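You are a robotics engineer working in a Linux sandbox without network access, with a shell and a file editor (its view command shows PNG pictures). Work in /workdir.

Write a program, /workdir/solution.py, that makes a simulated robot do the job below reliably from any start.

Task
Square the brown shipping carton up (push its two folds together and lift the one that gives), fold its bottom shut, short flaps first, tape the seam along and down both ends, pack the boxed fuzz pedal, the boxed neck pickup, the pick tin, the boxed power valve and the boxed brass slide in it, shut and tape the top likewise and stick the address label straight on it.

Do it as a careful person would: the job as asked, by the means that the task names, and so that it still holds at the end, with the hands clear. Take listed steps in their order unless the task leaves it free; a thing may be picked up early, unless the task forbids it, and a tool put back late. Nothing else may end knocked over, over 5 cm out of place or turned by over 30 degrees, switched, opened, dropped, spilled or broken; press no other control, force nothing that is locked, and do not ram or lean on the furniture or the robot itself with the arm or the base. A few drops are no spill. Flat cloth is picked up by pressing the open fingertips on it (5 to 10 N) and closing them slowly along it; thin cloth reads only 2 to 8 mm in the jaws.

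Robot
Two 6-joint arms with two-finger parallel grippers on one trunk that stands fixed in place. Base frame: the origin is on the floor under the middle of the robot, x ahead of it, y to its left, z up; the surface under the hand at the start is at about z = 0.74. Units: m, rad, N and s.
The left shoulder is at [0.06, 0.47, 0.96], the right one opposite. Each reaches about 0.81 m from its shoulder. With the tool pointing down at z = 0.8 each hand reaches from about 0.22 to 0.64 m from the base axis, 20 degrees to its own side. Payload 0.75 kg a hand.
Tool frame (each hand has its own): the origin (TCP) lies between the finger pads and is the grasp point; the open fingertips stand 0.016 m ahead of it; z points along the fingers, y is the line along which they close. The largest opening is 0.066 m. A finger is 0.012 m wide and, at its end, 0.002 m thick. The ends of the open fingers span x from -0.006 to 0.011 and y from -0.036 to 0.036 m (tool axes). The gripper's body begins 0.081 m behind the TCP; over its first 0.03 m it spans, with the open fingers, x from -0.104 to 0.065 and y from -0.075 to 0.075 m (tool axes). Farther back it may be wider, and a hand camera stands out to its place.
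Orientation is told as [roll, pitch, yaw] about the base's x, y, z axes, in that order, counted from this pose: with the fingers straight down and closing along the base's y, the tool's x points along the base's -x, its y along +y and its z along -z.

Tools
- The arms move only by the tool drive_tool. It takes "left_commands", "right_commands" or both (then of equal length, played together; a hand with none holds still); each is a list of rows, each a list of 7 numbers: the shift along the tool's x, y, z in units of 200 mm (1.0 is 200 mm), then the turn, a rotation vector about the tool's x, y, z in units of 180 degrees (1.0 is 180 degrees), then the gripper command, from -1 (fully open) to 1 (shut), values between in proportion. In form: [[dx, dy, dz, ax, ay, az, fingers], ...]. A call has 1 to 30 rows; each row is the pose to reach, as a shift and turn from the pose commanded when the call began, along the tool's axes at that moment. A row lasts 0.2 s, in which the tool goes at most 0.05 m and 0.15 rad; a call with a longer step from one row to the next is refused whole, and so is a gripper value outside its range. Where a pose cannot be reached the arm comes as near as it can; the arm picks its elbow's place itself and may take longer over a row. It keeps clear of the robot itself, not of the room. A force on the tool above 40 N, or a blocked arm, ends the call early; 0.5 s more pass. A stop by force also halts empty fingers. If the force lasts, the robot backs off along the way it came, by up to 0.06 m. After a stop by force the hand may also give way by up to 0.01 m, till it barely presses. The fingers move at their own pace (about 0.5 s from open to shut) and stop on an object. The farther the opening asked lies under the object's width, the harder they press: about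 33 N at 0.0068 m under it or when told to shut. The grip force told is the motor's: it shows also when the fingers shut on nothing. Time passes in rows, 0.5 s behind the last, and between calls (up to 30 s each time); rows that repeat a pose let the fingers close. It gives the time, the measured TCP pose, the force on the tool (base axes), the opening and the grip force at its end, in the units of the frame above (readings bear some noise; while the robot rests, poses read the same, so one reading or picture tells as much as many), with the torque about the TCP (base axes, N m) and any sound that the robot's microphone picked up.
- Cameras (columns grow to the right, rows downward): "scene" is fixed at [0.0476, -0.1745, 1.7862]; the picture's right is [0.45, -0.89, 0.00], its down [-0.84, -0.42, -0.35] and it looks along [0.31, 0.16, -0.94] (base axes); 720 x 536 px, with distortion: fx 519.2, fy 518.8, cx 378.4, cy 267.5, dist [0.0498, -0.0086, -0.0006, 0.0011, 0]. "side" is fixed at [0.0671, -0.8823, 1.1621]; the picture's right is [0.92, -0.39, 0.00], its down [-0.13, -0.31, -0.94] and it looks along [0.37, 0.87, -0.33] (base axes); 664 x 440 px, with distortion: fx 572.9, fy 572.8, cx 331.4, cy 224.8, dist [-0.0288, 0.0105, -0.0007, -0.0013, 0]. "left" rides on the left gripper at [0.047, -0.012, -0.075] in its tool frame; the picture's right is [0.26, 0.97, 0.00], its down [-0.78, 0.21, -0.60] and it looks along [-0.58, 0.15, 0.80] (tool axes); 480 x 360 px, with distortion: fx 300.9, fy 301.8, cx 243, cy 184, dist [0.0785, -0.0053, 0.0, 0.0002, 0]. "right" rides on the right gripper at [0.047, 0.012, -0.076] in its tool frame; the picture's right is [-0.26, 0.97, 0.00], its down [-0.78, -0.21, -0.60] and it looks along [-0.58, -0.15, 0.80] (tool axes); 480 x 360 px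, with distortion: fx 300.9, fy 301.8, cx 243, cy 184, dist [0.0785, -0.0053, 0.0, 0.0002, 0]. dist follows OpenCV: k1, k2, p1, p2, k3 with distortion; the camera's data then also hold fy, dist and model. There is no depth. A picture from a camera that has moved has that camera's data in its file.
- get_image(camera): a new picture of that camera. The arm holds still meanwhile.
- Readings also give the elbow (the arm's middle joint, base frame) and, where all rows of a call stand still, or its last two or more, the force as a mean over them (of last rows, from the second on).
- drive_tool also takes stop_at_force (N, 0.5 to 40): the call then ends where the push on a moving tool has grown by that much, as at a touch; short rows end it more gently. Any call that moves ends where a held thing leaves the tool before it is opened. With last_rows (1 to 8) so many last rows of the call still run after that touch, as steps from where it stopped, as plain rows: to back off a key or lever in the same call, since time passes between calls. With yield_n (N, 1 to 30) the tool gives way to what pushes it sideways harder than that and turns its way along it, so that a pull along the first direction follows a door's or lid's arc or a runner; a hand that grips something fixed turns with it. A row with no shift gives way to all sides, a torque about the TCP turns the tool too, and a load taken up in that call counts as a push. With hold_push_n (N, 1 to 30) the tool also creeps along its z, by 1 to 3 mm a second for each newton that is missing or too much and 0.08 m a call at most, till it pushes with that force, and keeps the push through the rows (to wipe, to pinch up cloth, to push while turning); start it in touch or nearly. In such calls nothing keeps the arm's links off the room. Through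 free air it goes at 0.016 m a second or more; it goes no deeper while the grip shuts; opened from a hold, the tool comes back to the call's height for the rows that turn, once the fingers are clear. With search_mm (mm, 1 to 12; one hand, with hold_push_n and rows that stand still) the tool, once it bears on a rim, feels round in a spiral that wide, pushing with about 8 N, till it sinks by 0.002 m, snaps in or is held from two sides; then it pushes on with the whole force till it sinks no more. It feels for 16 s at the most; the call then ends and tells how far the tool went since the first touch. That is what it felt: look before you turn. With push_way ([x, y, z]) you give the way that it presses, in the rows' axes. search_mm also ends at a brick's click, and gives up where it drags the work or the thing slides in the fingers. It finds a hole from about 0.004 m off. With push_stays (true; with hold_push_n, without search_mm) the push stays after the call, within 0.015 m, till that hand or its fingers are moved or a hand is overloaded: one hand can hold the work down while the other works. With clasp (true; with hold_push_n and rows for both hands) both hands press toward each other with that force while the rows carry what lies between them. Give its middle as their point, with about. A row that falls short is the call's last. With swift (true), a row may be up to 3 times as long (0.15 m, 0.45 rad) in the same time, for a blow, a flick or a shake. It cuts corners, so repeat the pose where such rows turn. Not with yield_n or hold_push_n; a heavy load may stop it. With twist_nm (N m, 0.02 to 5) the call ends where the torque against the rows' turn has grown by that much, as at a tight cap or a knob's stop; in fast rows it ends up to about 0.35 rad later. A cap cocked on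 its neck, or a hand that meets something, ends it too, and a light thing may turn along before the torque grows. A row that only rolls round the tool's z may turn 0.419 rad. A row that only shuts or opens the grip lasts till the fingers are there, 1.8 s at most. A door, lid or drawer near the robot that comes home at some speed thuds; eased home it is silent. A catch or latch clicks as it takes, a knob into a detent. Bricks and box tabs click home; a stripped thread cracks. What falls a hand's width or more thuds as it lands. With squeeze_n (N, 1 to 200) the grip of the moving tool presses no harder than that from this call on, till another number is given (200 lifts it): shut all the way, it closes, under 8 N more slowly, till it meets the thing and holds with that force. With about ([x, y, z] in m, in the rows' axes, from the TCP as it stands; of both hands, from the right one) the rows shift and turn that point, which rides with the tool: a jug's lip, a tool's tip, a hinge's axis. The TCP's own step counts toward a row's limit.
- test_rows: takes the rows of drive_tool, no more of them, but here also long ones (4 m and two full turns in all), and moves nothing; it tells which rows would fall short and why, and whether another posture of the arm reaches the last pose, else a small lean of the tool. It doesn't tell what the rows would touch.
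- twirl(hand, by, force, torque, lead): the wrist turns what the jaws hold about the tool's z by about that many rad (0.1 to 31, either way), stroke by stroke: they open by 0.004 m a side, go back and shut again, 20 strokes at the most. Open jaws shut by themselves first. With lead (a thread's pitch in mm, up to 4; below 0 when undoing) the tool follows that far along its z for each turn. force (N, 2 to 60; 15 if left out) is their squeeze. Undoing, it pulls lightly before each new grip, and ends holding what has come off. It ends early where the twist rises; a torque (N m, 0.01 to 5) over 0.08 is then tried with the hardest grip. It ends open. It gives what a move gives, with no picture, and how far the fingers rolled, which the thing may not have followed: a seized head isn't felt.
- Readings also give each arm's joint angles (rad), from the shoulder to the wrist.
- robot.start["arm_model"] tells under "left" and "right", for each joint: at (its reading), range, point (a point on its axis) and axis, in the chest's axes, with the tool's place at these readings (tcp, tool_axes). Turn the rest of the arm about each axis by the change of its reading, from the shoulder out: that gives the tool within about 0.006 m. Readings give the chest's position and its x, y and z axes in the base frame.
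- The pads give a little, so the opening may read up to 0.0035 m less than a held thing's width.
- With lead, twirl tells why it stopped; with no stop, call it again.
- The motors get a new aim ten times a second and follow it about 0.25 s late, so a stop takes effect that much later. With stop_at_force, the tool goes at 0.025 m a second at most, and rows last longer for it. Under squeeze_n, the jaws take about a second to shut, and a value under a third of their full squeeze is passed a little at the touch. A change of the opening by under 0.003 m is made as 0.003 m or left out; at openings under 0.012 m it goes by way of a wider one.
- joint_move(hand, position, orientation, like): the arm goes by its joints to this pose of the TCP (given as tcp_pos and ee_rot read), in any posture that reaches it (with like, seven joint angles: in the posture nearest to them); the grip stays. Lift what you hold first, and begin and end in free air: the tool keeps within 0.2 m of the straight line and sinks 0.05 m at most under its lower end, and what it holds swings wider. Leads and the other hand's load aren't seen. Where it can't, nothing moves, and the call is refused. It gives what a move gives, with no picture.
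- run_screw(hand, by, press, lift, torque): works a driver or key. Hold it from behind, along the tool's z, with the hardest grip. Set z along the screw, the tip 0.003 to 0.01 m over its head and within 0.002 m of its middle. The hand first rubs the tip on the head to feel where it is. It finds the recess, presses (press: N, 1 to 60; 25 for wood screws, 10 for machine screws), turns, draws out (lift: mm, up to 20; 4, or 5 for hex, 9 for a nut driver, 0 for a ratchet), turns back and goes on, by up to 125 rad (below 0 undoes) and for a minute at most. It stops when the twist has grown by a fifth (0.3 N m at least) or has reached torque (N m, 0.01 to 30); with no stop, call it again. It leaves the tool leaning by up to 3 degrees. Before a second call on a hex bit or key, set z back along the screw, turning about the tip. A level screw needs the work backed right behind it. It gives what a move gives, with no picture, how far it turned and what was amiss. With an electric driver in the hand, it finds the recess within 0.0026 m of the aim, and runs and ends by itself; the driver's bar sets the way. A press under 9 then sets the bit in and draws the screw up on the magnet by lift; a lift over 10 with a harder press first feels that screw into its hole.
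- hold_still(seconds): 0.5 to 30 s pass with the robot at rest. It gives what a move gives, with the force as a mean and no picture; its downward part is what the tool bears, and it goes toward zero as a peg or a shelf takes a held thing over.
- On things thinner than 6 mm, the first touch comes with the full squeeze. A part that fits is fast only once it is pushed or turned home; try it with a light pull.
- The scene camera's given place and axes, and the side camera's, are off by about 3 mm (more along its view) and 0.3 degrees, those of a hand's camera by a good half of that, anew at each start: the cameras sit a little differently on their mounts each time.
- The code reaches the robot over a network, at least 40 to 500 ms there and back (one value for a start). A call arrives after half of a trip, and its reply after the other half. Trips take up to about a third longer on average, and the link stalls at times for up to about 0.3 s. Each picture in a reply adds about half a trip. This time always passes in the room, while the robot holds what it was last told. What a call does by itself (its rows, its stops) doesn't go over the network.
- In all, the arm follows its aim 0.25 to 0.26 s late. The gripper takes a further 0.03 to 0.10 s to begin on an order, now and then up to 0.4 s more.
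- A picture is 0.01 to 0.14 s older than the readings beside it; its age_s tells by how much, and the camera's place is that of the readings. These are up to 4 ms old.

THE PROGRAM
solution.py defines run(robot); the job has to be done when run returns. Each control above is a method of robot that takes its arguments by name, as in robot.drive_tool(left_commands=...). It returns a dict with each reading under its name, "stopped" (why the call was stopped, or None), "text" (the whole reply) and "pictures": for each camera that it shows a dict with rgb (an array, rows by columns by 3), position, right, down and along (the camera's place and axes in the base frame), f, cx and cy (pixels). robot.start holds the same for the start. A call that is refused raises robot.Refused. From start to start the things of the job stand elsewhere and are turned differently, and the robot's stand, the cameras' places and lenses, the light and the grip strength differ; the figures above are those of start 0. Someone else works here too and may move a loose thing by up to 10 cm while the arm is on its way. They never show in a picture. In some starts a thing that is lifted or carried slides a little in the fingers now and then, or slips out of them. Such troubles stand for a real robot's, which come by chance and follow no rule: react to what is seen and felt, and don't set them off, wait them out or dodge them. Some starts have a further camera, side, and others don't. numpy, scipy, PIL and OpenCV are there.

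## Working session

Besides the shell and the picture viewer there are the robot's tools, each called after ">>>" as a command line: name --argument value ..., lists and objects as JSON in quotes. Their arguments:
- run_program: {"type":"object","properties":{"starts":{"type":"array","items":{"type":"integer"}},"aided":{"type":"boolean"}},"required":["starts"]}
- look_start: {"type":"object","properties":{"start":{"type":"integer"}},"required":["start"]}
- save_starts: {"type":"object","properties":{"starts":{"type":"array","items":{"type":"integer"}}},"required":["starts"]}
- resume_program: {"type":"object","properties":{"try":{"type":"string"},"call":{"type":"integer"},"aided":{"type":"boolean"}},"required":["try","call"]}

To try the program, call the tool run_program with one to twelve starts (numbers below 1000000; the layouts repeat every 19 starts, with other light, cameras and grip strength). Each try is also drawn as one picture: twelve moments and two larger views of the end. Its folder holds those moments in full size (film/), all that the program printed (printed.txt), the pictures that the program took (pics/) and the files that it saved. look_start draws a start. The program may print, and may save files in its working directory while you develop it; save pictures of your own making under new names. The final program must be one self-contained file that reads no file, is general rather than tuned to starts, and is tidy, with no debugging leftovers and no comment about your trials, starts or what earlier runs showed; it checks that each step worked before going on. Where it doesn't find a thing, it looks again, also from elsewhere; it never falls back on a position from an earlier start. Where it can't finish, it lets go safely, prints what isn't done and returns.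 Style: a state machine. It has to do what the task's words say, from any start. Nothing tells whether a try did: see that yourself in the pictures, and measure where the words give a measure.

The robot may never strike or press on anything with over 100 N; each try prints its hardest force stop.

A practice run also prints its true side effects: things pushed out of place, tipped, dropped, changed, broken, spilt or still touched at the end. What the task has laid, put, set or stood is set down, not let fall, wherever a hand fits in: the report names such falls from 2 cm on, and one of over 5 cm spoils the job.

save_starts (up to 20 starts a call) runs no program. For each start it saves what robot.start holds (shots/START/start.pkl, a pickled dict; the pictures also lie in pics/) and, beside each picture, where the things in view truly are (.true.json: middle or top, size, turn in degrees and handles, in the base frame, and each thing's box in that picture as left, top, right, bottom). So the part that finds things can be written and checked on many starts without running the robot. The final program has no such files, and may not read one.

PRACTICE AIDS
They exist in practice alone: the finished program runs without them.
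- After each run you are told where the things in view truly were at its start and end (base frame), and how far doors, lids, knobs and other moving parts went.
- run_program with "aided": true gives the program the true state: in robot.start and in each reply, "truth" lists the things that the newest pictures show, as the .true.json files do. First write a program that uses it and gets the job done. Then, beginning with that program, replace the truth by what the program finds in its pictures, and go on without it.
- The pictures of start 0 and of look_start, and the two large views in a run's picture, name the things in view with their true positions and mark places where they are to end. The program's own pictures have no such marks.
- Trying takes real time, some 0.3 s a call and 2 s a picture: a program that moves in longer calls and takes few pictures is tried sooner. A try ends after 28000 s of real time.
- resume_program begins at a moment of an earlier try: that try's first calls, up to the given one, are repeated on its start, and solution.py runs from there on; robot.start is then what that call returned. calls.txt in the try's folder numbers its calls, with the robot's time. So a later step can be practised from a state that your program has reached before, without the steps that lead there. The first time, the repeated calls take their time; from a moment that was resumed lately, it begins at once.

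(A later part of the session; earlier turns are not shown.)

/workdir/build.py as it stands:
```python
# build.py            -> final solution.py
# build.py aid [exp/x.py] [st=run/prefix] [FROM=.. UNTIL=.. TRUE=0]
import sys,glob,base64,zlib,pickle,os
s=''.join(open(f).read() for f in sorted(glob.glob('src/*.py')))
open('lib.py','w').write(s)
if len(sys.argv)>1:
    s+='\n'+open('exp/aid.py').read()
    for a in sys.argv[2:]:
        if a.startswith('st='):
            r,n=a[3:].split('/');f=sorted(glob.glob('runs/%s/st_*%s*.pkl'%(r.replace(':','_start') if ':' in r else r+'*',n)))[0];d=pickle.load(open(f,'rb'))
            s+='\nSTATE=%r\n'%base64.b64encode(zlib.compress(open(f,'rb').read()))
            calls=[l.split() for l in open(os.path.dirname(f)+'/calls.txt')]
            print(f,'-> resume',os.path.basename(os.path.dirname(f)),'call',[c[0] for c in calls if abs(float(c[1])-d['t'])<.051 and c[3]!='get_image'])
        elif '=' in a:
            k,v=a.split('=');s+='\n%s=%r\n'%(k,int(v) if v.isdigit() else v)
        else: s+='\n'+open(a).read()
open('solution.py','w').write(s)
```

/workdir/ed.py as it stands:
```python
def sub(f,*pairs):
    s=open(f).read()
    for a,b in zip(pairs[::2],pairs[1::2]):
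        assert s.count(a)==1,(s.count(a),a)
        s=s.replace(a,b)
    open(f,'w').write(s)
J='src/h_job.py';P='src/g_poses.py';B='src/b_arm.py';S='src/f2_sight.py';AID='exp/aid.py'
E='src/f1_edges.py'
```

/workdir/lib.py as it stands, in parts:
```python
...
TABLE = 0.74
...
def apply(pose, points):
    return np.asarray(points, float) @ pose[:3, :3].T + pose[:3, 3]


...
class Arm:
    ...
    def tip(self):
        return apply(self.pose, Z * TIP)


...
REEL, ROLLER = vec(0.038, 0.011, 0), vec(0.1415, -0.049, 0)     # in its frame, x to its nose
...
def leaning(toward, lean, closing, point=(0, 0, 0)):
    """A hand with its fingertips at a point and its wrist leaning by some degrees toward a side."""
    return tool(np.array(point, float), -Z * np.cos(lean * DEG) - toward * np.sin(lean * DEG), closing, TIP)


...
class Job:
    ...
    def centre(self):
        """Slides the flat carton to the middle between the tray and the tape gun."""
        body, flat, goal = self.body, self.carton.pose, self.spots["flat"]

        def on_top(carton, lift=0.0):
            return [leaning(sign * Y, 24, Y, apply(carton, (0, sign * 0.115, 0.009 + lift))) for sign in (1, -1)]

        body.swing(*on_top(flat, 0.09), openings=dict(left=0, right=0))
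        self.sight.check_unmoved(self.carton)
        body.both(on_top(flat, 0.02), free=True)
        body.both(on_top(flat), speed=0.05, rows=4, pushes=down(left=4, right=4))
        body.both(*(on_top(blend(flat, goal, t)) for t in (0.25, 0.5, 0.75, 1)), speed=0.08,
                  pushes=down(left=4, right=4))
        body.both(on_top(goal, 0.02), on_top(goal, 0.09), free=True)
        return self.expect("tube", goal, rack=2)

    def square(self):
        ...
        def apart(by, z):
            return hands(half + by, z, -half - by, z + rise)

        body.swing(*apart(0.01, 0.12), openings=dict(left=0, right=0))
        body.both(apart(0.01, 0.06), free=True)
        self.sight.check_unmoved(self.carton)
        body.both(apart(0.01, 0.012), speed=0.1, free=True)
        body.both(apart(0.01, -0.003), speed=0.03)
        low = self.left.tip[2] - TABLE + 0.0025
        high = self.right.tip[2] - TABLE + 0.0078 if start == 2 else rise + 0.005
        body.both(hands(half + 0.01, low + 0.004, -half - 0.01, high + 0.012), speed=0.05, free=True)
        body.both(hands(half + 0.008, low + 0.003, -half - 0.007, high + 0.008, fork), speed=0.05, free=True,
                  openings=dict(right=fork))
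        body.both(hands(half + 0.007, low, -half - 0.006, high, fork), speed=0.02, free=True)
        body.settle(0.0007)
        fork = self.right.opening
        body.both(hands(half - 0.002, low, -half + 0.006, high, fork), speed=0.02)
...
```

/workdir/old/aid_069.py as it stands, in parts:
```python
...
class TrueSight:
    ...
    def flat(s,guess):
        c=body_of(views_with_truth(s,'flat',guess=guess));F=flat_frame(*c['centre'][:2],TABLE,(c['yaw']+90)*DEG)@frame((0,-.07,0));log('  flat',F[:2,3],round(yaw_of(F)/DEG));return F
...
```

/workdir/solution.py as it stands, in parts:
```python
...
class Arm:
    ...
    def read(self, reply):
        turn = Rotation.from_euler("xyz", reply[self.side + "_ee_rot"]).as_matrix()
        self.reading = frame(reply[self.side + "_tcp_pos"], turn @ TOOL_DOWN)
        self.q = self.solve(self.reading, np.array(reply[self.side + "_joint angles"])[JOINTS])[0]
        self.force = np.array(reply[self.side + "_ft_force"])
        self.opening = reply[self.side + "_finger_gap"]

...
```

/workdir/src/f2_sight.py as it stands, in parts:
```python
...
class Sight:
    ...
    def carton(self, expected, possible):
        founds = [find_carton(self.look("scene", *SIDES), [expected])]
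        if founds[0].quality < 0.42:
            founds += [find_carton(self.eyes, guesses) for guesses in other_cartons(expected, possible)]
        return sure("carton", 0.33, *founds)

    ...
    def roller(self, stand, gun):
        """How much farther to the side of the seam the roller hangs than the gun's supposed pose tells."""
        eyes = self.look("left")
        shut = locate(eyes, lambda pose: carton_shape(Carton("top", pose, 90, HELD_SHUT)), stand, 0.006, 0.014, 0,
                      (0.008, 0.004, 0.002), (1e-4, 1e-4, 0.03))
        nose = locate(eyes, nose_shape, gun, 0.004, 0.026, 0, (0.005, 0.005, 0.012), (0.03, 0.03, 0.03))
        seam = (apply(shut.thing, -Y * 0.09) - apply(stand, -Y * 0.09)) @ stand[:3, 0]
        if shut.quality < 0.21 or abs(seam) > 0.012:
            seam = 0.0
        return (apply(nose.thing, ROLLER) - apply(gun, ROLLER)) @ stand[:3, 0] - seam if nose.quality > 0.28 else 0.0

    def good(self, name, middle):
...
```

```bash
cd /workdir && cp -r src old/src_117 && python3 - <<'E'
from ed import *
sub(J, "low = self.left.tip[2] - TABLE + 0.0025", "low = self.left.tip[2] - TABLE + 0.0018",
 """        body, flat, goal = self.body, self.carton.pose, self.spots["flat"]

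        def on_top(carton, lift=0.0):
            return [leaning(sign * Y, 24, Y, apply(carton, (0, sign * 0.115, 0.009 + lift))) for sign in (1, -1)]
""", """        body, flat, goal = self.body, self.carton.pose, self.spots["flat"]
        ahead = np.clip(0.34 - flat[0, 3], 0, 0.07)     # to keep the hands off the trunk

        def on_top(carton, lift=0.0):
            return [leaning(sign * Y, 24, Y, apply(carton, (ahead, sign * 0.115, 0.009 + lift))) for sign in (1, -1)]
""")
sub('src/f2_sight.py', """        return (apply(nose.thing, ROLLER) - apply(gun, ROLLER)) @ stand[:3, 0] - seam if nose.quality > 0.28 else 0.0
""", """        aside = (apply(nose.thing, ROLLER) - apply(gun, ROLLER)) @ stand[:3, 0] - seam
        return aside if nose.quality > 0.28 and -0.018 < aside < 0.028 else 0.0
""")
E
awk 'length>120' src/*; export OMP_NUM_THREADS=1; python3 build.py aid && SRC=0 timeout 500 python3 dry.py 2 15 2>&1 | tail -20; cat exp/aid.py | head -120
```

```text
start 2 [0.38  0.222] dry ok: 773 s, 393 calls
    fold hands 3@1580
    set_upright l-cam-slide 6@1514
    stow_goodT l-rail-wall1 2@1827; l-finger-wall0 5@1835; l-slack- 0@1836; l-d405-wall7 6@1836; l-finger-wall3 2@1827; l-finger-wall4 3@1835; l-finger-wall1 4@1835; l-rail-wall4 5@1827
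    foldT hands 3@1580
    take_labelT r-finger-feeder -1@1865
    stick_labelT hands 3@1899
start 15 [0.33  0.272] dry ok: 767 s, 389 calls
    stand_up r-cam-gun 2@1509
    fold hands 3@1580
    set_upright l-cam-slide 6@1514
    stow_goodT l-rail-wall1 2@1827; l-finger-wall0 5@1835; l-finger-wall3 2@1827; l-finger-wall4 3@1835; l-finger-wall1 4@1835; l-rail-wall4 5@1827
    foldT hands 3@1580
    take_labelT r-finger-feeder -1@1865
    stick_labelT hands 3@1899

import pickle,base64,zlib,traceback,os
STATE=None;FROM=None;UNTIL=None;MISHAPS=6;VERB=0
np.set_printoptions(precision=3,suppress=True,linewidth=200)
LOG=open('log.txt','w');NAMES=dict(pickup='boxed neck pickup',slide='boxed brass slide',pedal='boxed fuzz pedal',valve='boxed power valve',tin='pick tin')
def log(*a): print(*a,file=LOG);LOG.flush()
def say(*a): print(*a);log(*a)
def truth(r):
    t=r.get('truth',[]); t=t['things'] if isinstance(t,dict) else t
    return {o['name'].replace('brown shipping carton','c'):o for o in t}
def flaps(T): return ' '.join('%s=%.0f'%(k[2:].replace(' flap','').replace(' bottom','B').replace(' top','T').replace(' wall','W'),o['now']) for k,o in sorted(T.items()) if 'now' in o and abs(o['now'])>.6)
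class Spy:
    def __init__(s,r): s.r=r;s.n=0;s.T={};s.start=r.start;s.Refused=r.Refused;s.t=r.start['time_s']
    def get_image(s,camera):
        s.n+=1;r=s.r.get_image(camera=camera);s.T.update(truth(r));s.last=truth(r);return r
    def __getattr__(s,k):
        def f(**kw):
            r=getattr(s.r,k)(**kw);s.n+=1;s.t=r.get('time_s',s.t)
            if 'left_tcp_pos' in r:
                fr=[x for x in traceback.extract_stack() if x.name not in('f','play','line','both','swing','settle','fingers','move','roll','lower','press','hover','call')][-1]
                s.job.body.left.read(r);s.job.body.right.read(r)
                log('%3d %6.1f %s:%d'%(s.n,s.t,fr.name,fr.lineno),*['| %s%s e%s F%s g%.4f'%(a[0],m.tip,((m.tip-apply(m.aim,Z*TIP))*1e3).round().astype(int),m.force.round().astype(int),m.opening) for a,m in s.job.body.arms.items() if a+'_commands' in kw],r.get('heard',''),r['stopped'] or '')
                if VERB=='roller':
                    f=[x for x,_ in traceback.walk_stack(None) if x.f_code.co_name=='roll']
                    if f and 'right_commands' in kw: L=f[0].f_locals;log('   R',(np.array(L['places'][-1][:2])*1e3).round(),'f%.1f'%norm(L['push']),((L['self'].point-ROLLER)*1e3).round(),'a%.0f'%(L['aside']*1e3),'miss',(s.job.right.miss@s.job.carton.pose[:3,:3]*1e3).round()[1:],rollerat(s.job),'g%.1f'%(s.job.right.opening*1e3),r.get('heard',''))
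                elif VERB and fr.name in VERB.split() and not any(x.name in('settle','swing') for x in traceback.extract_stack()):
                    s.T={}
                    for c in s.cams: s.get_image(c)
                    c=s.T.get('c',{});log('      #%d'%s.n,flaps(s.T),'|',c.get('centre'),c.get('yaw'),c.get('tilt'))
            return r
        return f
def peek(job,tag='',cams=('scene','side')):
    R=job.body.robot;R.T={}
    for c in cams:
        if c!='side' or 'side' in job.cams: R.get_image(c)
    c=R.T.get('c',{});say('  @',R.n,tag,flaps(R.T),'|',c.get('centre'),c.get('yaw'),c.get('tilt'));return R.T
def body_of(T):
    if 'c' in T: return T['c']
    o=T['c inside'];y=o['yaw']*DEG;p=np.array(o.get('top') or o['centre']);return dict(centre=list(p+.043*vec(-np.sin(y),np.cos(y),0)),yaw=o['yaw'])
def near_yaw(yaw,guess): return yaw_of(guess)+wrap(yaw-yaw_of(guess),np.pi)
def rack_of(T):
    w=[o['now'] for k,o in T.items() if k in('c left wall','c right wall')];return w[0]*DEG if w else np.pi/2
def true_carton(T,guess):
    c=body_of(T);r=rack_of(T);z=c['centre'][2];tilt=c.get('tilt',0);lying=tilt<45 or tilt>135
    now=lambda n,e,d=0: T.get('c %s %s flap'%(n,e),{}).get('now',d)
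    stance=('side' if max(now(n,'bottom') for n in('front','back','left','right'))>60 or (guess.stance in('side','bottom') and guess.flaps[0]>60) or guess.stance=='side' else 'tube') if lying else 'bottom' if z>.83 else 'top'
    if 'c left wall' not in T and 'c right wall' not in T: r=np.pi-T['c back wall']['now']*DEG if 'c back wall' in T else guess.rack*DEG
    F=flat_frame(*c['centre'][:2],LEVELS[stance],near_yaw((c['yaw']+90)*DEG,guess.pose))
    if lying: return Carton(stance,F@frame((0,-.072*np.cos(r),0)),r/DEG)
    up=stance=='top';F=F@frame(.072*vec(np.sin(r)*(-1 if up else 1),-np.cos(r),0))
    return Carton(stance,F,180-r/DEG if up else r/DEG,tuple(now(n,stance,d) for n,d in zip((('back','front') if up else('front','back'))+('left',),guess.flaps)))
# ---- real Sight, logged
_sure=sure;_locate=locate;QS=[]
def sure(name,least,*founds):
    if founds: QS.append('%.2f'%best_of(founds).quality)
    return _sure(name,least,*founds)
def locate(*a,**k):
    r=_locate(*a,**k);LQ.append('%.2f'%r.quality);return r
LQ=[]
def perr(T,F,per=2*np.pi): m=inv(T)@F;return np.r_[(F[:3,3]-T[:3,3])*1e3,wrap(yaw_of(m),per)/DEG].round().astype(int)
def tpose(T,name,turn=0,top=False):
    o=T.get(name);return None if o is None else flat_frame(*o['centre'][:2],o['foot_top_z'][1] if top else o['centre'][2],(o['yaw']+turn)*DEG)
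def logged(kind,f):
    def g(s,*a):
        R=s.body.robot;QS.clear();LQ.clear();n=R.n;out=None
        if kind not in('station','tape_on','label_on'): R.T={}
        try: out=r=f(s,*a);return r
        except Trouble as e: out=e;raise
        finally:
            T=R.T;note=''
            if R.n>n and s.eyes: pickle.dump(dict(kind=kind,views=[vars(e.view) for e in s.eyes],truth=T,guess=[tuple(x) if isinstance(x,tuple) else x for x in a],q={k:(m.q+m.offset,m.opening) for k,m in s.body.arms.items()},bench=s.bench),open('see_%05d_%s.pkl'%(R.t*10,kind),'wb'))
            try:
                if isinstance(out,Trouble): note='!! '+str(out)
                elif kind=='carton':
                    note='%s %s %d r%d %s'%(out.stance,out.pose[:2,3],round(yaw_of(out.pose)/DEG),round(out.rack),np.round(out.flaps).astype(int))
                    c=true_carton(T,out);e=np.r_[perr(c.pose,out.pose)[[0,1,3]],round(out.rack-c.rack),np.round(np.subtract(out.flaps,c.flaps))[:2]].astype(int)
                    if c.stance!=out.stance or (abs(e)>(7,7,2,3,6,6)).any(): note+=' ERR %s %s'%(c.stance,e)
                elif kind=='station': note='%s %s'%(out[0][:2,3],out[1][:2,3])
                elif kind=='gun': note='%s %.0f'%(out[:3,3],yaw_of(out)/DEG);note+=' e%s'%perr(tpose(T,'red tape gun'),out)
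                elif kind.startswith('good') and kind!='good_inside': note='%s %s%s'%(a[0],out.pose[:3,3],'' if out.size==GOODS[a[0]] else ' SIDE');note+=' e%s'%perr(tpose(T,NAMES[a[0]],top=True),out.pose,np.pi)
                elif kind in('label','held_label'): note='%s %.0f'%(out[:3,3],yaw_of(out)/DEG);note+=' e%s'%perr(tpose(T,'address label',90),out)
                elif kind=='roller': note='%.0f'%(out*1e3)
                else: note=str(out)
            except Exception: pass
            log('  *'+kind,note,'q',*(QS or LQ))
    return g
class LogSight(Sight): pass
for k in 'station carton check_unmoved tape_on gun roller good good_close_by good_inside label held_label label_on'.split(): setattr(LogSight,k,logged(k,getattr(Sight,k)))
TrueSight=LogSight
def dump(job,state):
    b=job.body;R=b.robot
    d=dict(job={k:(tuple(v) if isinstance(v,Carton) else v) for k,v in vars(job).items() if k not in('body','left','right','sight','load')},load={k:v.__name__ for k,v in job.load.items()},body={k:v for k,v in vars(b).items() if k not in('left','right','arms','robot')},arms={s:vars(a) for s,a in b.arms.items()},bench=getattr(job.sight,'bench',None),state=state,t=R.t)
    if not os.environ.get('DRY'): pickle.dump(d,open('st_%05d_%s.pkl'%(round(R.t*10),state),'wb'))
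def load(R):
    d=pickle.loads(zlib.decompress(base64.b64decode(STATE)));job=Job.__new__(Job);b=job.body=Body.__new__(Body);vars(b).update(d['body']);b.robot=R;b.arms={}
    for s in SIDES:
        a=Arm.__new__(Arm);vars(a).update(d['arms'][s]);b.arms[s]=a;setattr(b,s,a);setattr(job,s,a)
    job.unchecked=False;vars(job).update({k:Carton(*v) if k in('carton','expected') and v else v for k,v in d['job'].items()});job.sight=Sight(b);job.sight.bench=d['bench'];job.load={k:getattr(job,v) for k,v in d['load'].items()};b.take(R.start);return job,d['state']
def run(robot):
    global Sight
    Sight=TrueSight
    R=Spy(robot)
    if STATE: job,name=load(R)
    else: job,name=Job(R),'survey';job.cams=list(robot.start['pictures'])
    state=getattr(job,FROM or name);first=True;visits=collections.Counter();R.job=job;R.cams=[c for c in('scene','side') if c in job.cams]
    while state:
        name=state.__name__
        if name not in('inspect','next_step'): dump(job,name)
        visits[name]+=1
        if visits[name]>MOST_VISITS[name] or name=='recover' and visits[name]>MISHAPS: state=job.give_up;say('TOO OFTEN',name)
        if UNTIL and not first and name in UNTIL.split(): break
        first=False
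        if name!='next_step': log('==',name,R.t)
        if os.environ.get('DRY'): robot.state=name;robot.job=job
        try: state=state()
        except Trouble as e:
            say('TROUBLE',str(e)[:110],[(x.name,x.lineno) for x in traceback.extract_tb(e.__traceback__)][1:3])
            if os.environ.get('DRY'): raise
            if visits['recover']<9: peek(job)
            state=job.recover
```

```bash
cd /workdir && python3 build.py && cat src/a_geom.py src/c_view.py src/d_calib.py src/e_things.py && sed -n 1,86p src/f1_edges.py; wc solution.py; python3 -m pyflakes solution.py 2>&1 | head
```

```text
import collections
import contextlib
import itertools
import re

import cv2
import numpy as np
from scipy.ndimage import maximum_filter
from scipy.optimize import least_squares
from scipy.spatial.transform import Rotation

TABLE = 0.74
X, Y, Z = np.eye(3)
DEG = np.pi / 180
SIDES = ("left", "right")


class Trouble(Exception):
    """A step did not work out."""


class OutOfReach(Trouble):
    """An arm cannot get to a pose."""


class Unseen(Trouble):
    """A thing was not found in the pictures."""


# ---------------------------------------------------------------- geometry

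def vec(*values):
    return np.array(values, float)


def unit(v):
    return np.asarray(v, float) / np.linalg.norm(v, axis=-1, keepdims=True)


def norm(v):
    return float(np.linalg.norm(v))


def wrap(angle, period=2 * np.pi):
    return (angle + period / 2) % period - period / 2


def rot(v):
    angle = norm(v)
    if angle < 1e-12:
        return np.eye(3)
    x, y, z = np.asarray(v) / angle
    k = np.array([[0, -z, y], [z, 0, -x], [-y, x, 0]])
    return np.eye(3) + np.sin(angle) * k + (1 - np.cos(angle)) * k @ k


def rotvec(matrix):
    return Rotation.from_matrix(matrix).as_rotvec()


def frame(origin=(0, 0, 0), axes=np.eye(3)):
    pose = np.eye(4)
    pose[:3, :3], pose[:3, 3] = axes, origin
    return pose


def flat_frame(x, y, z, yaw):
    return frame((x, y, z), rot(Z * yaw))


def yaw_of(pose):
    return np.arctan2(pose[1, 0], pose[0, 0])


def inv(pose):
    return frame(-pose[:3, :3].T @ pose[:3, 3], pose[:3, :3].T)


def apply(pose, points):
    return np.asarray(points, float) @ pose[:3, :3].T + pose[:3, 3]


def shifted(pose, by):
    return frame(by) @ pose


def turned(pose, by, about):
    return frame(about - rot(by) @ about, rot(by)) @ pose


def blend(a, b, t):
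    turn = rotvec(b[:3, :3] @ a[:3, :3].T)
    return frame(a[:3, 3] + t * (b[:3, 3] - a[:3, 3]), rot(turn * t) @ a[:3, :3])


def gap(a, b):
    """Distance and angle between two poses."""
    return norm(a[:3, 3] - b[:3, 3]), norm(rotvec(a[:3, :3].T @ b[:3, :3]))


def tool(point, along, closing, ahead=0.0):
    """The tool pose that has the place `ahead` of the TCP at `point`."""
    z = unit(along)
    y = unit(closing - z * np.dot(closing, z))
    return frame(point - z * ahead, np.column_stack([np.cross(y, z), y, z]))


# ---------------------------------------------------------------- cameras

class View:
    """A picture with its camera's calibrated pose."""

    def __init__(self, picture, camera, body):
        self.camera = camera
        self.rgb = np.ascontiguousarray(picture["rgb"])
        self.focal = vec(picture["f"], picture.get("fy", picture["f"]))
        self.centre = vec(picture["cx"], picture["cy"])
        self.dist = np.array(picture.get("dist", np.zeros(5)), float)
        self.given = camera_pose(picture)
        if camera in SIDES:
            arm = body.arms[camera]
            self.on_tool, self.opening = arm.camera, arm.opening
            self.q = arm.solve(self.given @ inv(arm.camera), arm.q)[0]
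        self.place(body)

    def place(self, body):
        if self.camera in SIDES:
            arm = body.arms[self.camera]
            self.pose = arm.forward(self.q + arm.offset) @ self.on_tool @ arm.mount
        else:
            self.pose = self.given @ body.scene_fix if self.camera == "scene" else self.given

    def project(self, points):
        local = apply(inv(self.pose), points)
        depth = np.maximum(local[..., 2], 1e-3)
        x, y = np.clip(local[..., 0] / depth, -2, 2), np.clip(local[..., 1] / depth, -2, 2)
        k1, k2, p1, p2, _ = self.dist
        r = x * x + y * y
        scale = 1 + k1 * r + k2 * r * r
        bent = np.stack([x * scale + 2 * p1 * x * y + p2 * (r + 2 * x * x),
                         y * scale + p1 * (r + 2 * y * y) + 2 * p2 * x * y], -1)
        return bent * self.focal + self.centre

    def local_rays(self, pixels):
        plain = ((np.asarray(pixels, float) - self.centre) / self.focal).reshape(-1, 1, 2)
        plain = cv2.undistortPoints(plain, np.eye(3), self.dist).reshape(-1, 2)
        return unit(np.c_[plain, np.ones(len(plain))])

    def on_level(self, pixels, height):
        rays = self.local_rays(pixels) @ self.pose[:3, :3].T
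        return self.pose[:3, 3] + rays * (height - self.pose[2, 3]) / rays[:, 2:]

    def inside(self, pixels, margin=2):
        size = np.array(self.rgb.shape[1::-1])
        return ((pixels >= margin) & (pixels <= size - 1 - margin)).all(-1)

    def free(self):
        """Mask of the pixels that the hand's own fingers leave free."""
        mask = np.full(self.rgb.shape[:2], 255, np.uint8)
        if self.camera in SIDES:
            to_base = self.pose @ inv(self.on_tool)
            for sign in (1, -1):
                outline = [(x, sign * (self.opening / 2 + y), z)
                           for z, xs, ys in ((0.017, (-0.005, 0.01), (-0.001, 0.004)),
                                             (-0.01, (-0.013, 0.018), (0, 0.012)),
                                             (-0.05, (-0.026, 0.03), (0.002, 0.025)))
                           for x in xs for y in ys]
                hull = cv2.convexHull(self.project(apply(to_base, outline)).astype(np.int32))
                cv2.fillConvexPoly(mask, hull, 0)
            mask = cv2.erode(mask, np.ones((11, 11), np.uint8))
        return mask

    def tints(self):
        """Red and blue against green, and with less weight green against the picture's light parts (logarithms)."""
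        red, green, blue = cv2.split(np.log(cv2.GaussianBlur(self.rgb, (3, 3), 0).astype(np.float32) + 8))
        return np.dstack([red - green, blue - green, (green - np.percentile(green, 85)) / 4])

    def shows(self, points):
        return self.inside(self.project(points)) & (self.sample(points, self.free()) > 0)

    def sample(self, points, image=None):
        """The picture's values at a grid of points."""
        pixels = self.project(points).astype(np.float32)
        return cv2.remap(self.rgb if image is None else image, pixels[..., 0], pixels[..., 1], cv2.INTER_LINEAR)


def level_grid(xs, ys, height):
    x, y = np.meshgrid(xs, ys, indexing="ij")
    return np.stack([x, y, np.full_like(x, height)], -1)


# ---------------------------------------------------------------- calibration

def features(view):
    """SIFT rays and descriptors, of the picture itself and of its view from straight above."""
    grey = cv2.createCLAHE(2.0, (4, 4)).apply(cv2.cvtColor(view.rgb, cv2.COLOR_RGB2GRAY))
    sift = cv2.SIFT_create(700, contrastThreshold=0.025, enable_precise_upscale=True)
    grid = level_grid(np.arange(0.15, 0.85, 0.0012), np.arange(-0.65, 0.7, 0.0012), TABLE + 0.03)
    mask = cv2.erode(view.sample(grid, view.free()), np.ones((5, 5), np.uint8))
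    found = []
    for image, free, rectified in ((grey, view.free(), False), (view.sample(grid, grey), mask, True)):
        keys, descriptors = sift.detectAndCompute(image, free)
        if len(keys) < 2:
            found.append((np.zeros((0, 3)), np.zeros((0, 128), np.float32)))
            continue
        pixels = np.array([key.pt for key in keys])
        if rectified:
            pixels = view.project(grid[0, 0] + 0.0012 * np.c_[pixels[:, ::-1], np.zeros(len(keys))])
        found.append((view.local_rays(pixels), np.sqrt(descriptors / descriptors.sum(1, keepdims=True))))
    return found


def crossing(origin_a, ray_a, origin_b, ray_b):
    """Where two rays pass each other, how far they miss, and their lengths up to there."""
    normal, base = np.cross(ray_a, ray_b), origin_b - origin_a
    square = np.maximum((normal ** 2).sum(-1), 1e-6)
    far_a = (np.cross(base, ray_b) * normal).sum(-1) / square
    far_b = (np.cross(base, ray_a) * normal).sum(-1) / square
    point = (origin_a + ray_a * far_a[:, None] + origin_b + ray_b * far_b[:, None]) / 2
    return point, (base * normal).sum(-1) / np.sqrt(square), far_a, far_b


def match_views(views):
    """Pairs of rays from two views that show the same spot of the bench."""
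    found = [features(view) for view in views]
    pairs = []
    for (i, a), (j, b) in itertools.combinations(enumerate(views), 2):
        for (rays_a, desc_a), (rays_b, desc_b) in zip(found[i], found[j]):
            if min(len(rays_a), len(rays_b)) < 2:
                continue
            distance = np.sqrt(np.maximum(2 - 2 * desc_a @ desc_b.T, 0))
            two = np.partition(distance, 1, axis=1)[:, :2]
            best = distance.argmin(1)
            keep = (two[:, 0] < 0.82 * two[:, 1]) & (distance.argmin(0)[best] == np.arange(len(best)))
            ra, rb = rays_a[keep], rays_b[best[keep]]
            wa, wb = ra @ a.pose[:3, :3].T, rb @ b.pose[:3, :3].T
            point, miss, far_a, far_b = crossing(a.pose[:3, 3], wa, b.pose[:3, 3], wb)
            good = ((np.abs(miss) < 0.06) & (np.minimum(far_a, far_b) > 0.1) & ((wa * wb).sum(1) < 0.99)
                    & (np.abs(point - (0.5, 0, 0.85)) < (0.4, 0.8, 0.22)).all(1))
            pairs += [(i, j, *u, *v) for u, v in zip(ra[good][:40], rb[good][:40])]
    return np.array(pairs).reshape(-1, 8)


def nudge(values):
    return frame(values[:3], rot(values[3:]))


def calibrate(body, views):
    """Finds the joints' zero errors and the cameras' mounting errors from overlapping pictures."""
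    pairs = match_views(views)
    if len(pairs) < 100:
        raise Unseen("the cameras do not see the bench")
    first, second = pairs[:, 0].astype(int), pairs[:, 1].astype(int)
    per_arm = [1.8 * DEG] * 6 + [0.0012] * 3 + [0.2 * DEG] * 3
    spread = np.array(per_arm * 2 + [0.0025, 0.0025, 0.004] + [0.3 * DEG] * 3)

    def misses(scaled):
        values = scaled * spread
        for arm, own in zip(body.arms.values(), (values[:12], values[12:24])):
            arm.offset, arm.mount = own[:6], nudge(own[6:])
        body.scene_fix = nudge(values[24:])
        for view in views:
            view.place(body)
        poses = np.array([view.pose for view in views])
        a, b = poses[first], poses[second]
        _, miss, far_a, far_b = crossing(a[:, :3, 3], np.einsum("nij,nj->ni", a[:, :3, :3], pairs[:, 2:5]),
                                         b[:, :3, 3], np.einsum("nij,nj->ni", b[:, :3, :3], pairs[:, 5:]))
        return miss / np.hypot(np.clip(far_a, 0.2, 0.6), np.clip(far_b, 0.2, 0.6))

    before = {side: arm.offset.copy() for side, arm in body.arms.items()}
    scaled = np.zeros(len(spread))
    for scale in (0.03, 0.015, 0.008, 0.004, 0.003, 0.003):
        weight = 0.35 / scale / np.sqrt(1 + (misses(scaled) / scale) ** 4)
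        scaled = least_squares(lambda s: np.r_[weight * misses(s), s], scaled, max_nfev=3, diff_step=1e-4).x
    agreed = np.abs(misses(scaled)) < 0.006
    for side, arm in body.arms.items():
        arm.aim_q = arm.aim_q + arm.offset - before[side]
    cameras = np.array([view.camera for view in views])
    if min((agreed & ((cameras[first] == side) | (cameras[second] == side))).sum() for side in SIDES) < 200:
        raise Unseen("the cameras do not agree")


# ---------------------------------------------------------------- the things of the job
# A carton's frame has x across it (away from the robot), y along its seam (to the left) and z up.
# It lies on the bench under the middle of a lying carton, and at the rim of a standing one.
# Stances: lying as an open "tube" (flat at rack 0), "bottom" up, on its "side" with the bottom shut, "top" up.
# Rack is the angle between the walls; flaps tells how far the near, the far and the short ones are folded in (degrees).

UPRIGHT, CREASED, HELD_SHUT, TAPED = (0, 0, 0), (46, 48, 88), (90, 90, 88), (90, 90, 90)
Carton = collections.namedtuple("Carton", "stance pose rack flaps", defaults=(90, UPRIGHT))
Good = collections.namedtuple("Good", "pose size")

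LONG, WIDE, DEEP = 0.102, 0.072, 0.051      # half sizes, to the middle of the board
FLAP, BOARD, TAPE = 0.07, 0.002, 0.048
LEVELS = {"tube": TABLE, "bottom": TABLE + 2 * DEEP + FLAP, "side": TABLE, "top": TABLE + BOARD + 2 * DEEP}
GOODS = {"pickup": (0.092, 0.044, 0.030), "slide": (0.070, 0.030, 0.030), "pedal": (0.105, 0.054, 0.048),
         "valve": (0.088, 0.036, 0.036), "tin": (0.062, 0.046, 0.020)}
# Where each of the goods goes in the carton: across, along, and on which other one.
PACKING = {"pickup": (-0.026, 0.040, None), "slide": (-0.024, -0.050, None), "pedal": (0.031, 0.025, None),
           "valve": (-0.028, 0.040, "pickup"), "tin": (0.028, 0.025, "pedal")}
# Colours as View.tints tells them, less the bench's.
TINTS = {"pickup": (-0.26, 0.48, -0.2), "slide": (-0.01, 0.68, -0.16), "pedal": (0.55, 0.27, -0.14),
         "valve": (-0.1, -0.46, 0), "tin": (-0.52, 0.17, -0.08), "tray": (-0.18, 0.35, -0.12),
         "lead": (-0.42, 0.68, -0.1), "mat": (-0.18, 0.36, 0), "bench": (0, 0, 0)}
TRAY_FLOOR = TABLE + 0.004
LABEL, FEEDER_TOP = (0.09, 0.06), 0.815
LABEL_PLACE = flat_frame(-0.036, 0, 0.001, -90 * DEG)       # on the near top flap, as the card at the bench shows it
GUN_HEIGHT = 0.029                                          # of the middle of the lying tape gun
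HANDLE = 0.022                                              # its handle's thickness
TWISTS = (0.0003, 0.001, 0.003, 0.01), (0, 4, 12, 33)       # how far it pries the jaws open, and its twist (degrees)
REEL, ROLLER = vec(0.038, 0.011, 0), vec(0.1415, -0.049, 0)     # in its frame, x to its nose
ROLLER_RADIUS = 0.012


# ---------------------------------------------------------------- fitting shapes to the edges in pictures
# A shape is a list of solids, each a frame, a convex outline in its xy plane, and half its height.

TURNS = 12      # directions in which edges are told apart
Found = collections.namedtuple("Found", "score quality thing shifts")


def block(pose, half):
    return pose, np.array([(1, 1), (-1, 1), (-1, -1), (1, -1)]) * half[:2], half[2]


def disc(pose, radius, half_height):
    around = np.arange(20) * np.pi / 10
    return pose, radius * np.c_[np.cos(around), np.sin(around)], half_height


def edges_of(solids, spacing):
    """Points along the edges of a shape, and the way that the edge runs at each."""
    starts, ends = [], []
    for pose, outline, half in solids:
        upper, lower = (apply(pose, np.c_[outline, np.full(len(outline), z)]) for z in (half, -half))
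        uprights = 4 if len(outline) == 4 else 0
        starts += [upper, lower, upper[:uprights]]
        ends += [np.roll(upper, 1, 0), np.roll(lower, 1, 0), lower[:uprights]]
    starts, spans = np.vstack(starts), np.vstack(ends) - np.vstack(starts)
    counts = (np.linalg.norm(spans, axis=1) / spacing + 0.47).astype(int)
    edge = np.repeat(np.arange(len(counts)), counts)
    share = (np.arange(len(edge)) - (np.cumsum(counts) - counts)[edge] + 0.5) / counts[edge]
    return starts[edge] + spans[edge] * share[:, None], unit(spans[edge])


def unhidden(points, solids, origin):
    """Which points can be seen from a place, past the solids."""
    seen = np.ones(len(points), bool)
    for pose, outline, half in solids:
        sides = unit((outline - np.roll(outline, 1, 0))[:, ::-1] * (1, -1))
        normals = np.vstack([np.c_[sides, np.zeros(len(sides))], Z, -Z]) @ pose[:3, :3].T
        room = np.r_[(sides * outline).sum(1), half, half] - 0.0001 - normals @ (origin - pose[:3, 3])
        closing = (points - origin) @ normals.T + 1e-12
        crossed = room / closing
        seen &= np.where(closing < 0, crossed, 0).max(1) > np.where(closing > 0, crossed, 1).min(1).clip(None, 1)
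    return seen


class Eye:
    """A view, with how much each pixel looks like an edge that runs in each direction."""

    def __init__(self, view):
        self.view, self.origin = view, view.pose[:3, 3]
        shades = np.log(view.rgb.astype(np.float32) + 25)
        shades += shades - shades.mean(2, keepdims=True)
        u, v = np.meshgrid(np.arange(-8, 9), np.arange(-8, 9))
        maps = []
        for turn in np.arange(TURNS) * np.pi / TURNS:
            along, across = u * np.cos(turn) + v * np.sin(turn), v * np.cos(turn) - u * np.sin(turn)
            kernel = across * np.exp(-(along / 3.3) ** 2 / 2 - (across / 0.85) ** 2 / 2)
            maps.append(np.linalg.norm(cv2.filter2D(shades, -1, kernel / np.abs(kernel).sum()), axis=2))
        maps = np.dstack(maps)
        maps = (maps / (0.005 + cv2.GaussianBlur(maps.mean(2), (0, 0), 7))[..., None]) ** 2
        maps /= maps + 3.5
        self.maps = (maps - cv2.blur(maps, (29, 29)) / 2 - 0.08) * (view.free() > 0)[..., None]
        self.blurred = cv2.GaussianBlur(self.maps, (0, 0), 2.5)

    def trace(self, points, ways):
        """The pixels of points on edges, and the edges' normals and directions in the picture."""
        pixels = self.view.project(points)
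        run = self.view.project(points + ways * 0.002) - pixels + 1e-9
        turn = np.rint(np.arctan2(run[..., 1], run[..., 0]) * TURNS / np.pi).astype(int) % TURNS
        return pixels, unit(run[..., ::-1] * (1, -1)), turn

    def edginess(self, pixels, turn, blurred=False):
        rows, columns, _ = self.maps.shape
        u, v = (np.rint(pixels[..., k]).astype(int).clip(0, size - 1) for k, size in enumerate((columns, rows)))
        return (self.blurred if blurred else self.maps)[v, u, turn] * self.view.inside(pixels)


def match(eyes, shape, thing, spacing, shifts):
    """How well the pictures bear out a thing's edges: in all (score), and for each point in view (quality)."""
    solids, found = shape(thing), []
    points, ways = edges_of(solids, spacing)
    for eye, shift in zip(eyes, shifts):
        seen = unhidden(points, solids, eye.origin)
        pixels, normals, turn = eye.trace(points[seen], ways[seen])
        found += [v for v in np.max([eye.edginess(pixels + shift + normals * t, turn) for t in (-1, 0, 1)], 0) if v]
 1934 11773 97994 solution.py
python3.13: No module named pyflakes
```

```bash
cd /workdir && head -20 solution.py; cat build.py
```

```text
import collections
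import contextlib
import itertools
import re

import cv2
import numpy as np
from scipy.ndimage import maximum_filter
from scipy.optimize import least_squares
from scipy.spatial.transform import Rotation

TABLE = 0.74
X, Y, Z = np.eye(3)
DEG = np.pi / 180
SIDES = ("left", "right")


class Trouble(Exception):
    """A step did not work out."""

# build.py            -> final solution.py
# build.py aid [exp/x.py] [st=run/prefix] [FROM=.. UNTIL=.. TRUE=0]
import sys,glob,base64,zlib,pickle,os
s=''.join(open(f).read() for f in sorted(glob.glob('src/*.py')))
open('lib.py','w').write(s)
if len(sys.argv)>1:
    s+='\n'+open('exp/aid.py').read()
    for a in sys.argv[2:]:
        if a.startswith('st='):
            r,n=a[3:].split('/');f=sorted(glob.glob('runs/%s/st_*%s*.pkl'%(r.replace(':','_start') if ':' in r else r+'*',n)))[0];d=pickle.load(open(f,'rb'))
            s+='\nSTATE=%r\n'%base64.b64encode(zlib.compress(open(f,'rb').read()))
            calls=[l.split() for l in open(os.path.dirname(f)+'/calls.txt')]
            print(f,'-> resume',os.path.basename(os.path.dirname(f)),'call',[c[0] for c in calls if abs(float(c[1])-d['t'])<.051 and c[3]!='get_image'])
        elif '=' in a:
            k,v=a.split('=');s+='\n%s=%r\n'%(k,int(v) if v.isdigit() else v)
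        else: s+='\n'+open(a).read()
open('solution.py','w').write(s)
```

```bash
cd /workdir && python3 - <<'E'
s=open('src/a_geom.py').read()
doc='''"""Erects a shipping carton, packs five goods in it, tapes it shut at bottom and top, and labels it.

The class Job is the state machine. It looks at the carton after every step and goes on from what it sees.
"""
'''
if not s.startswith('"""'):
    open('src/a_geom.py','w').write(doc+s)
E
python3 build.py && python3 -c "import ast;ast.parse(open('solution.py').read())" && head -8 solution.py && cp solution.py old/final_118.py
```

```text
"""Erects a shipping carton, packs five goods in it, tapes it shut at bottom and top, and labels it.

The class Job is the state machine. It looks at the carton after every step and goes on from what it sees.
"""
import collections
import contextlib
import itertools
import re
```

>>> run_program --starts '[82,83,84,85,86,87,88,89,90,91]' --aided false

```text
start 82: the program ran to its end; ended at 1060 s after 679 calls; force stops 0; side effects: none; picture: runs/118_start82/film.png
truly, at the start (base frame, m): brown shipping carton middle [0.343, 0.119, 0.742], turned -116.0 degrees; boxed fuzz pedal middle [0.415, 0.407, 0.768], turned -88.0 degrees; brown shipping carton inside top [0.303, 0.139, 0.813], turned -116.0 degrees; boxed neck pickup middle [0.332, 0.412, 0.759], turned -93.0 degrees; pick tin middle [0.25, 0.422, 0.754], turned -85.0 degrees; boxed power valve middle [0.395, 0.309, 0.762], turned 1.0 degrees; boxed brass slide middle [0.265, 0.32, 0.759], turned -4.0 degrees; address label middle [0.262, -0.35, 0.815], turned -90.0 degrees; brown shipping carton back wall middle [0.282, -0.006, 0.751], turned to 178.0 degrees (shut 90.0, open 0.0);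 brown shipping carton back top flap middle [0.359, -0.044, 0.751], turned to 0.0 degrees (shut 90.0, open 0.0); brown shipping carton back bottom flap middle [0.204, 0.031, 0.751], turned to 0.0 degrees (shut 90.0, open 0.0); brown shipping carton right bottom flap middle [0.194, 0.003, 0.744], turned to -0.0 degrees (shut 90.0, open 0.0); brown shipping carton left wall middle [0.356, 0.146, 0.748], turned to 2.0 degrees (shut 90.0, open 0.0); brown shipping carton front top flap middle [0.42, 0.081, 0.742], turned to 0.0 degrees (shut 90.0, open 0.0); brown shipping carton front bottom flap middle [0.265, 0.157, 0.742], turned to 0.0 degrees (shut 90.0, open 0.0); order tray middle [0.33, 0.372, 0.746], turned -90.0 degrees
truly, at the end (base frame, m): brown shipping carton middle [0.415, 0.064, 0.792], turned -27.0 degrees; boxed fuzz pedal middle [0.377, 0.031, 0.77], turned -22.0 degrees; brown shipping carton inside top [0.383, -0.001, 0.748], turned -27.0 degrees; boxed neck pickup middle [0.334, -0.009, 0.762], turned -28.0 degrees; pick tin middle [0.374, 0.032, 0.805], turned -28.0 degrees; boxed power valve middle [0.333, -0.01, 0.795], turned -29.0 degrees; boxed brass slide middle [0.42, -0.049, 0.762], turned 155.0 degrees; address label middle [0.374, -0.036, 0.845], turned -114.0 degrees; label feeder middle [0.3, -0.349, 0.777], turned -91.0 degrees; red tape gun middle [0.355, -0.213, 0.769], turned 0.0 degrees; brown shipping carton front top flap middle [0.399, 0.032, 0.843], turned to 90.2 degrees (shut 90.0, open 0.0); brown shipping carton back top flap middle [0.372, -0.036, 0.843], turned to 90.3 degrees (shut 90.0, open 0.0); brown shipping carton left top flap middle [0.327, 0.029, 0.839], turned to 90.0 degrees (shut 90.0, open 0.0); brown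 shipping carton right top flap middle [0.444, -0.033, 0.839], turned to 90.0 degrees (shut 90.0, open 0.0); brown shipping carton back wall middle [0.356, -0.068, 0.792], turned to 92.7 degrees (shut 90.0, open 0.0); order tray middle [0.33, 0.374, 0.746], turned -90.0 degrees
truly, parts that move: brown shipping carton back wall turns from 90 (shut) to 0 (open) degrees: 178 at the start, 45 to 178 on the way, 92.7 at the end; brown shipping carton back top flap turns from 90 (shut) to 0 (open) degrees: 0 at the start, -65.9 to 90.3 on the way, 90.3 at the end; brown shipping carton back bottom flap turns from 90 (shut) to 0 (open) degrees: 0 at the start, 0 to 90.3 on the way, 90 at the end; brown shipping carton right bottom flap turns from 90 (shut) to 0 (open) degrees: -0 at the start, -0 to 109 on the way, 89.7 at the end; brown shipping carton left wall turns from 90 (shut) to 0 (open) degrees: 2 at the start, 2 to 102.1 on the way, 87.3 at the end; brown shipping carton front top flap turns from 90 (shut) to 0 (open) degrees: 0 at the start, -75.9 to 90.4 on the way, 90.2 at the end; brown shipping carton front bottom flap turns from 90 (shut) to 0 (open) degrees: 0 at the start, 0 to 90.3 on the way, 90 at the end; brown shipping carton left bottom flap turns from 90 (shut) to 0 (open) degrees: 0 at the start, 0 to 109.4 on the way, 89.7 at the end
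square: the carton does not open
The carton is packed, taped and labelled.

start 83: the program ran to its end; ended at 997 s after 624 calls; force stops 0; side effects: none; picture: runs/118_start83/film.png
truly, at the start (base frame, m): brown shipping carton middle [0.429, 0.022, 0.742], turned -90.0 degrees; boxed fuzz pedal middle [0.515, 0.307, 0.768], turned -88.0 degrees; brown shipping carton inside top [0.384, 0.022, 0.813], turned -90.0 degrees; boxed neck pickup middle [0.432, 0.312, 0.759], turned -93.0 degrees; pick tin middle [0.35, 0.322, 0.754], turned -85.0 degrees; boxed power valve middle [0.495, 0.209, 0.762], turned 1.0 degrees; boxed brass slide middle [0.365, 0.22, 0.759], turned -4.0 degrees; address label middle [0.362, -0.45, 0.815], turned -90.0 degrees; order tray middle [0.43, 0.272, 0.746], turned -90.0 degrees; patch plug middle [0.548, 0.416, 0.75], turned -90.0 degrees; patch plug middle [0.548, 0.456, 0.75], turned -90.0 degrees; patch plug middle [0.548, 0.488, 0.75], turned -90.0 degrees; brown shipping carton back bottom flap middle [0.344, -0.118, 0.751], turned to 0.0 degrees (shut 90.0, open 0.0); brown shipping carton front bottom flap middle [0.343, 0.022, 0.742], turned to 0.0 degrees (shut 90.0, open 0.0); brown shipping carton left bottom flap middle [0.346, 0.052, 0.748], turned to 0.0 degrees (shut 90.0, open 0.0); patch plug middle [0.548, 0.528, 0.75], turned -90.0 degrees
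truly, at the end (base frame, m): brown shipping carton middle [0.412, 0.066, 0.792], turned -27.0 degrees; boxed fuzz pedal middle [0.376, 0.036, 0.77], turned -25.0 degrees; brown shipping carton inside top [0.38, 0.002, 0.748], turned -27.0 degrees; boxed neck pickup middle [0.335, -0.009, 0.762], turned -28.0 degrees; pick tin middle [0.371, 0.035, 0.805], turned -27.0 degrees; boxed power valve middle [0.335, -0.008, 0.795], turned -27.0 degrees; boxed brass slide middle [0.417, -0.048, 0.762], turned 153.0 degrees; address label middle [0.369, -0.031, 0.845], turned -117.0 degrees; brown shipping carton back top flap middle [0.369, -0.033, 0.843], turned to 90.2 degrees (shut 90.0, open 0.0); brown shipping carton front top flap middle [0.396, 0.034, 0.843], turned to 90.2 degrees (shut 90.0, open 0.0); brown shipping carton left top flap middle [0.324, 0.032, 0.839], turned to 89.9 degrees (shut 90.0, open 0.0); red tape gun middle [0.441, -0.304, 0.769], turned 2.0 degrees; brown shipping carton right top flap middle [0.441, -0.031, 0.839], turned to 89.9 degrees (shut 90.0, open 0.0); order tray middle [0.43, 0.272, 0.746], turned -90.0 degrees; brown shipping carton back wall middle [0.353, -0.065, 0.792], turned to 92.7 degrees (shut 90.0, open 0.0); label feeder middle [0.4, -0.45, 0.777], turned -90.0 degrees
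truly, parts that move: brown shipping carton back bottom flap turns from 90 (shut) to 0 (open) degrees: 0 at the start, 0 to 90.5 on the way, 90 at the end; brown shipping carton front bottom flap turns from 90 (shut) to 0 (open) degrees: 0 at the start, 0 to 90.3 on the way, 90 at the end; brown shipping carton left bottom flap turns from 90 (shut) to 0 (open) degrees: 0 at the start, 0 to 100.2 on the way, 89.7 at the end; brown shipping carton back wall turns from 90 (shut) to 0 (open) degrees: 178 at the start, 45 to 178 on the way, 92.7 at the end; brown shipping carton right bottom flap turns from 90 (shut) to 0 (open) degrees: -0 at the start, -0 to 104.4 on the way, 89.7 at the end; brown shipping carton right wall turns from 90 (shut) to 0 (open) degrees: 2 at the start, 2 to 135 on the way, 87.3 at the end; brown shipping carton right top flap turns from 90 (shut) to 0 (open) degrees: -0 at the start, -0 to 102.2 on the way, 89.9 at the end; brown shipping carton back top flap turns from 90 (shut) to 0 (open) degrees: 0 at the start, -69.6 to 90.3 on the way, 90.2 at the end
The carton is packed, taped and labelled.

start 84: the program ran to its end; ended at 1096 s after 631 calls; force stops 0; side effects: none; picture: runs/118_start84/film.png
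truly, at the start (base frame, m): brown shipping carton middle [0.403, 0.162, 0.742], turned -70.0 degrees; boxed fuzz pedal middle [0.515, 0.457, 0.768], turned -88.0 degrees; brown shipping carton inside top [0.361, 0.147, 0.813], turned -70.0 degrees; boxed neck pickup middle [0.432, 0.462, 0.759], turned -93.0 degrees; pick tin middle [0.35, 0.472, 0.754], turned -85.0 degrees; boxed power valve middle [0.495, 0.359, 0.762], turned 1.0 degrees; boxed brass slide middle [0.365, 0.37, 0.759], turned -4.0 degrees; address label middle [0.362, -0.3, 0.815], turned -90.0 degrees; brown shipping carton back bottom flap middle [0.368, 0.001, 0.751], turned to 0.0 degrees (shut 90.0, open 0.0); order tray middle [0.43, 0.422, 0.746], turned -90.0 degrees; brown shipping carton front bottom flap middle [0.322, 0.133, 0.742], turned to 0.0 degrees (shut 90.0, open 0.0); brown shipping carton left bottom flap middle [0.315, 0.163, 0.748], turned to 0.0 degrees (shut 90.0, open 0.0); brown shipping carton back wall middle [0.45, 0.03, 0.751], turned to 178.0 degrees (shut 90.0, open 0.0); brown shipping carton left wall middle [0.393, 0.19, 0.748], turned to 2.0 degrees (shut 90.0, open 0.0); red tape gun middle [0.43, -0.147, 0.769], turned 6.0 degrees; brown shipping carton left top flap middle [0.471, 0.218, 0.748], turned to 0.0 degrees (shut 90.0, open 0.0)
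truly, at the end (base frame, m): brown shipping carton middle [0.414, 0.108, 0.792], turned -27.0 degrees; boxed fuzz pedal middle [0.375, 0.078, 0.771], turned -25.0 degrees; brown shipping carton inside top [0.381, 0.044, 0.748], turned -27.0 degrees; boxed neck pickup middle [0.334, 0.034, 0.762], turned 152.0 degrees; pick tin middle [0.375, 0.077, 0.805], turned -28.0 degrees; boxed power valve middle [0.339, 0.034, 0.795], turned -28.0 degrees; boxed brass slide middle [0.417, -0.006, 0.762], turned 155.0 degrees; address label middle [0.37, 0.011, 0.845], turned -116.0 degrees; label feeder middle [0.4, -0.3, 0.777], turned -90.0 degrees; brown shipping carton front top flap middle [0.397, 0.076, 0.843], turned to 90.2 degrees (shut 90.0, open 0.0); brown shipping carton back top flap middle [0.37, 0.009, 0.843], turned to 90.3 degrees (shut 90.0, open 0.0); brown shipping carton left top flap middle [0.325, 0.074, 0.839], turned to 89.9 degrees (shut 90.0, open 0.0); red tape gun middle [0.435, -0.143, 0.769], turned 6.0 degrees; brown shipping carton back wall middle [0.354, -0.023, 0.792], turned to 92.7 degrees (shut 90.0, open 0.0); brown shipping carton right top flap middle [0.442, 0.011, 0.839], turned to 89.9 degrees (shut 90.0, open 0.0); order tray middle [0.43, 0.422, 0.746], turned -90.0 degrees
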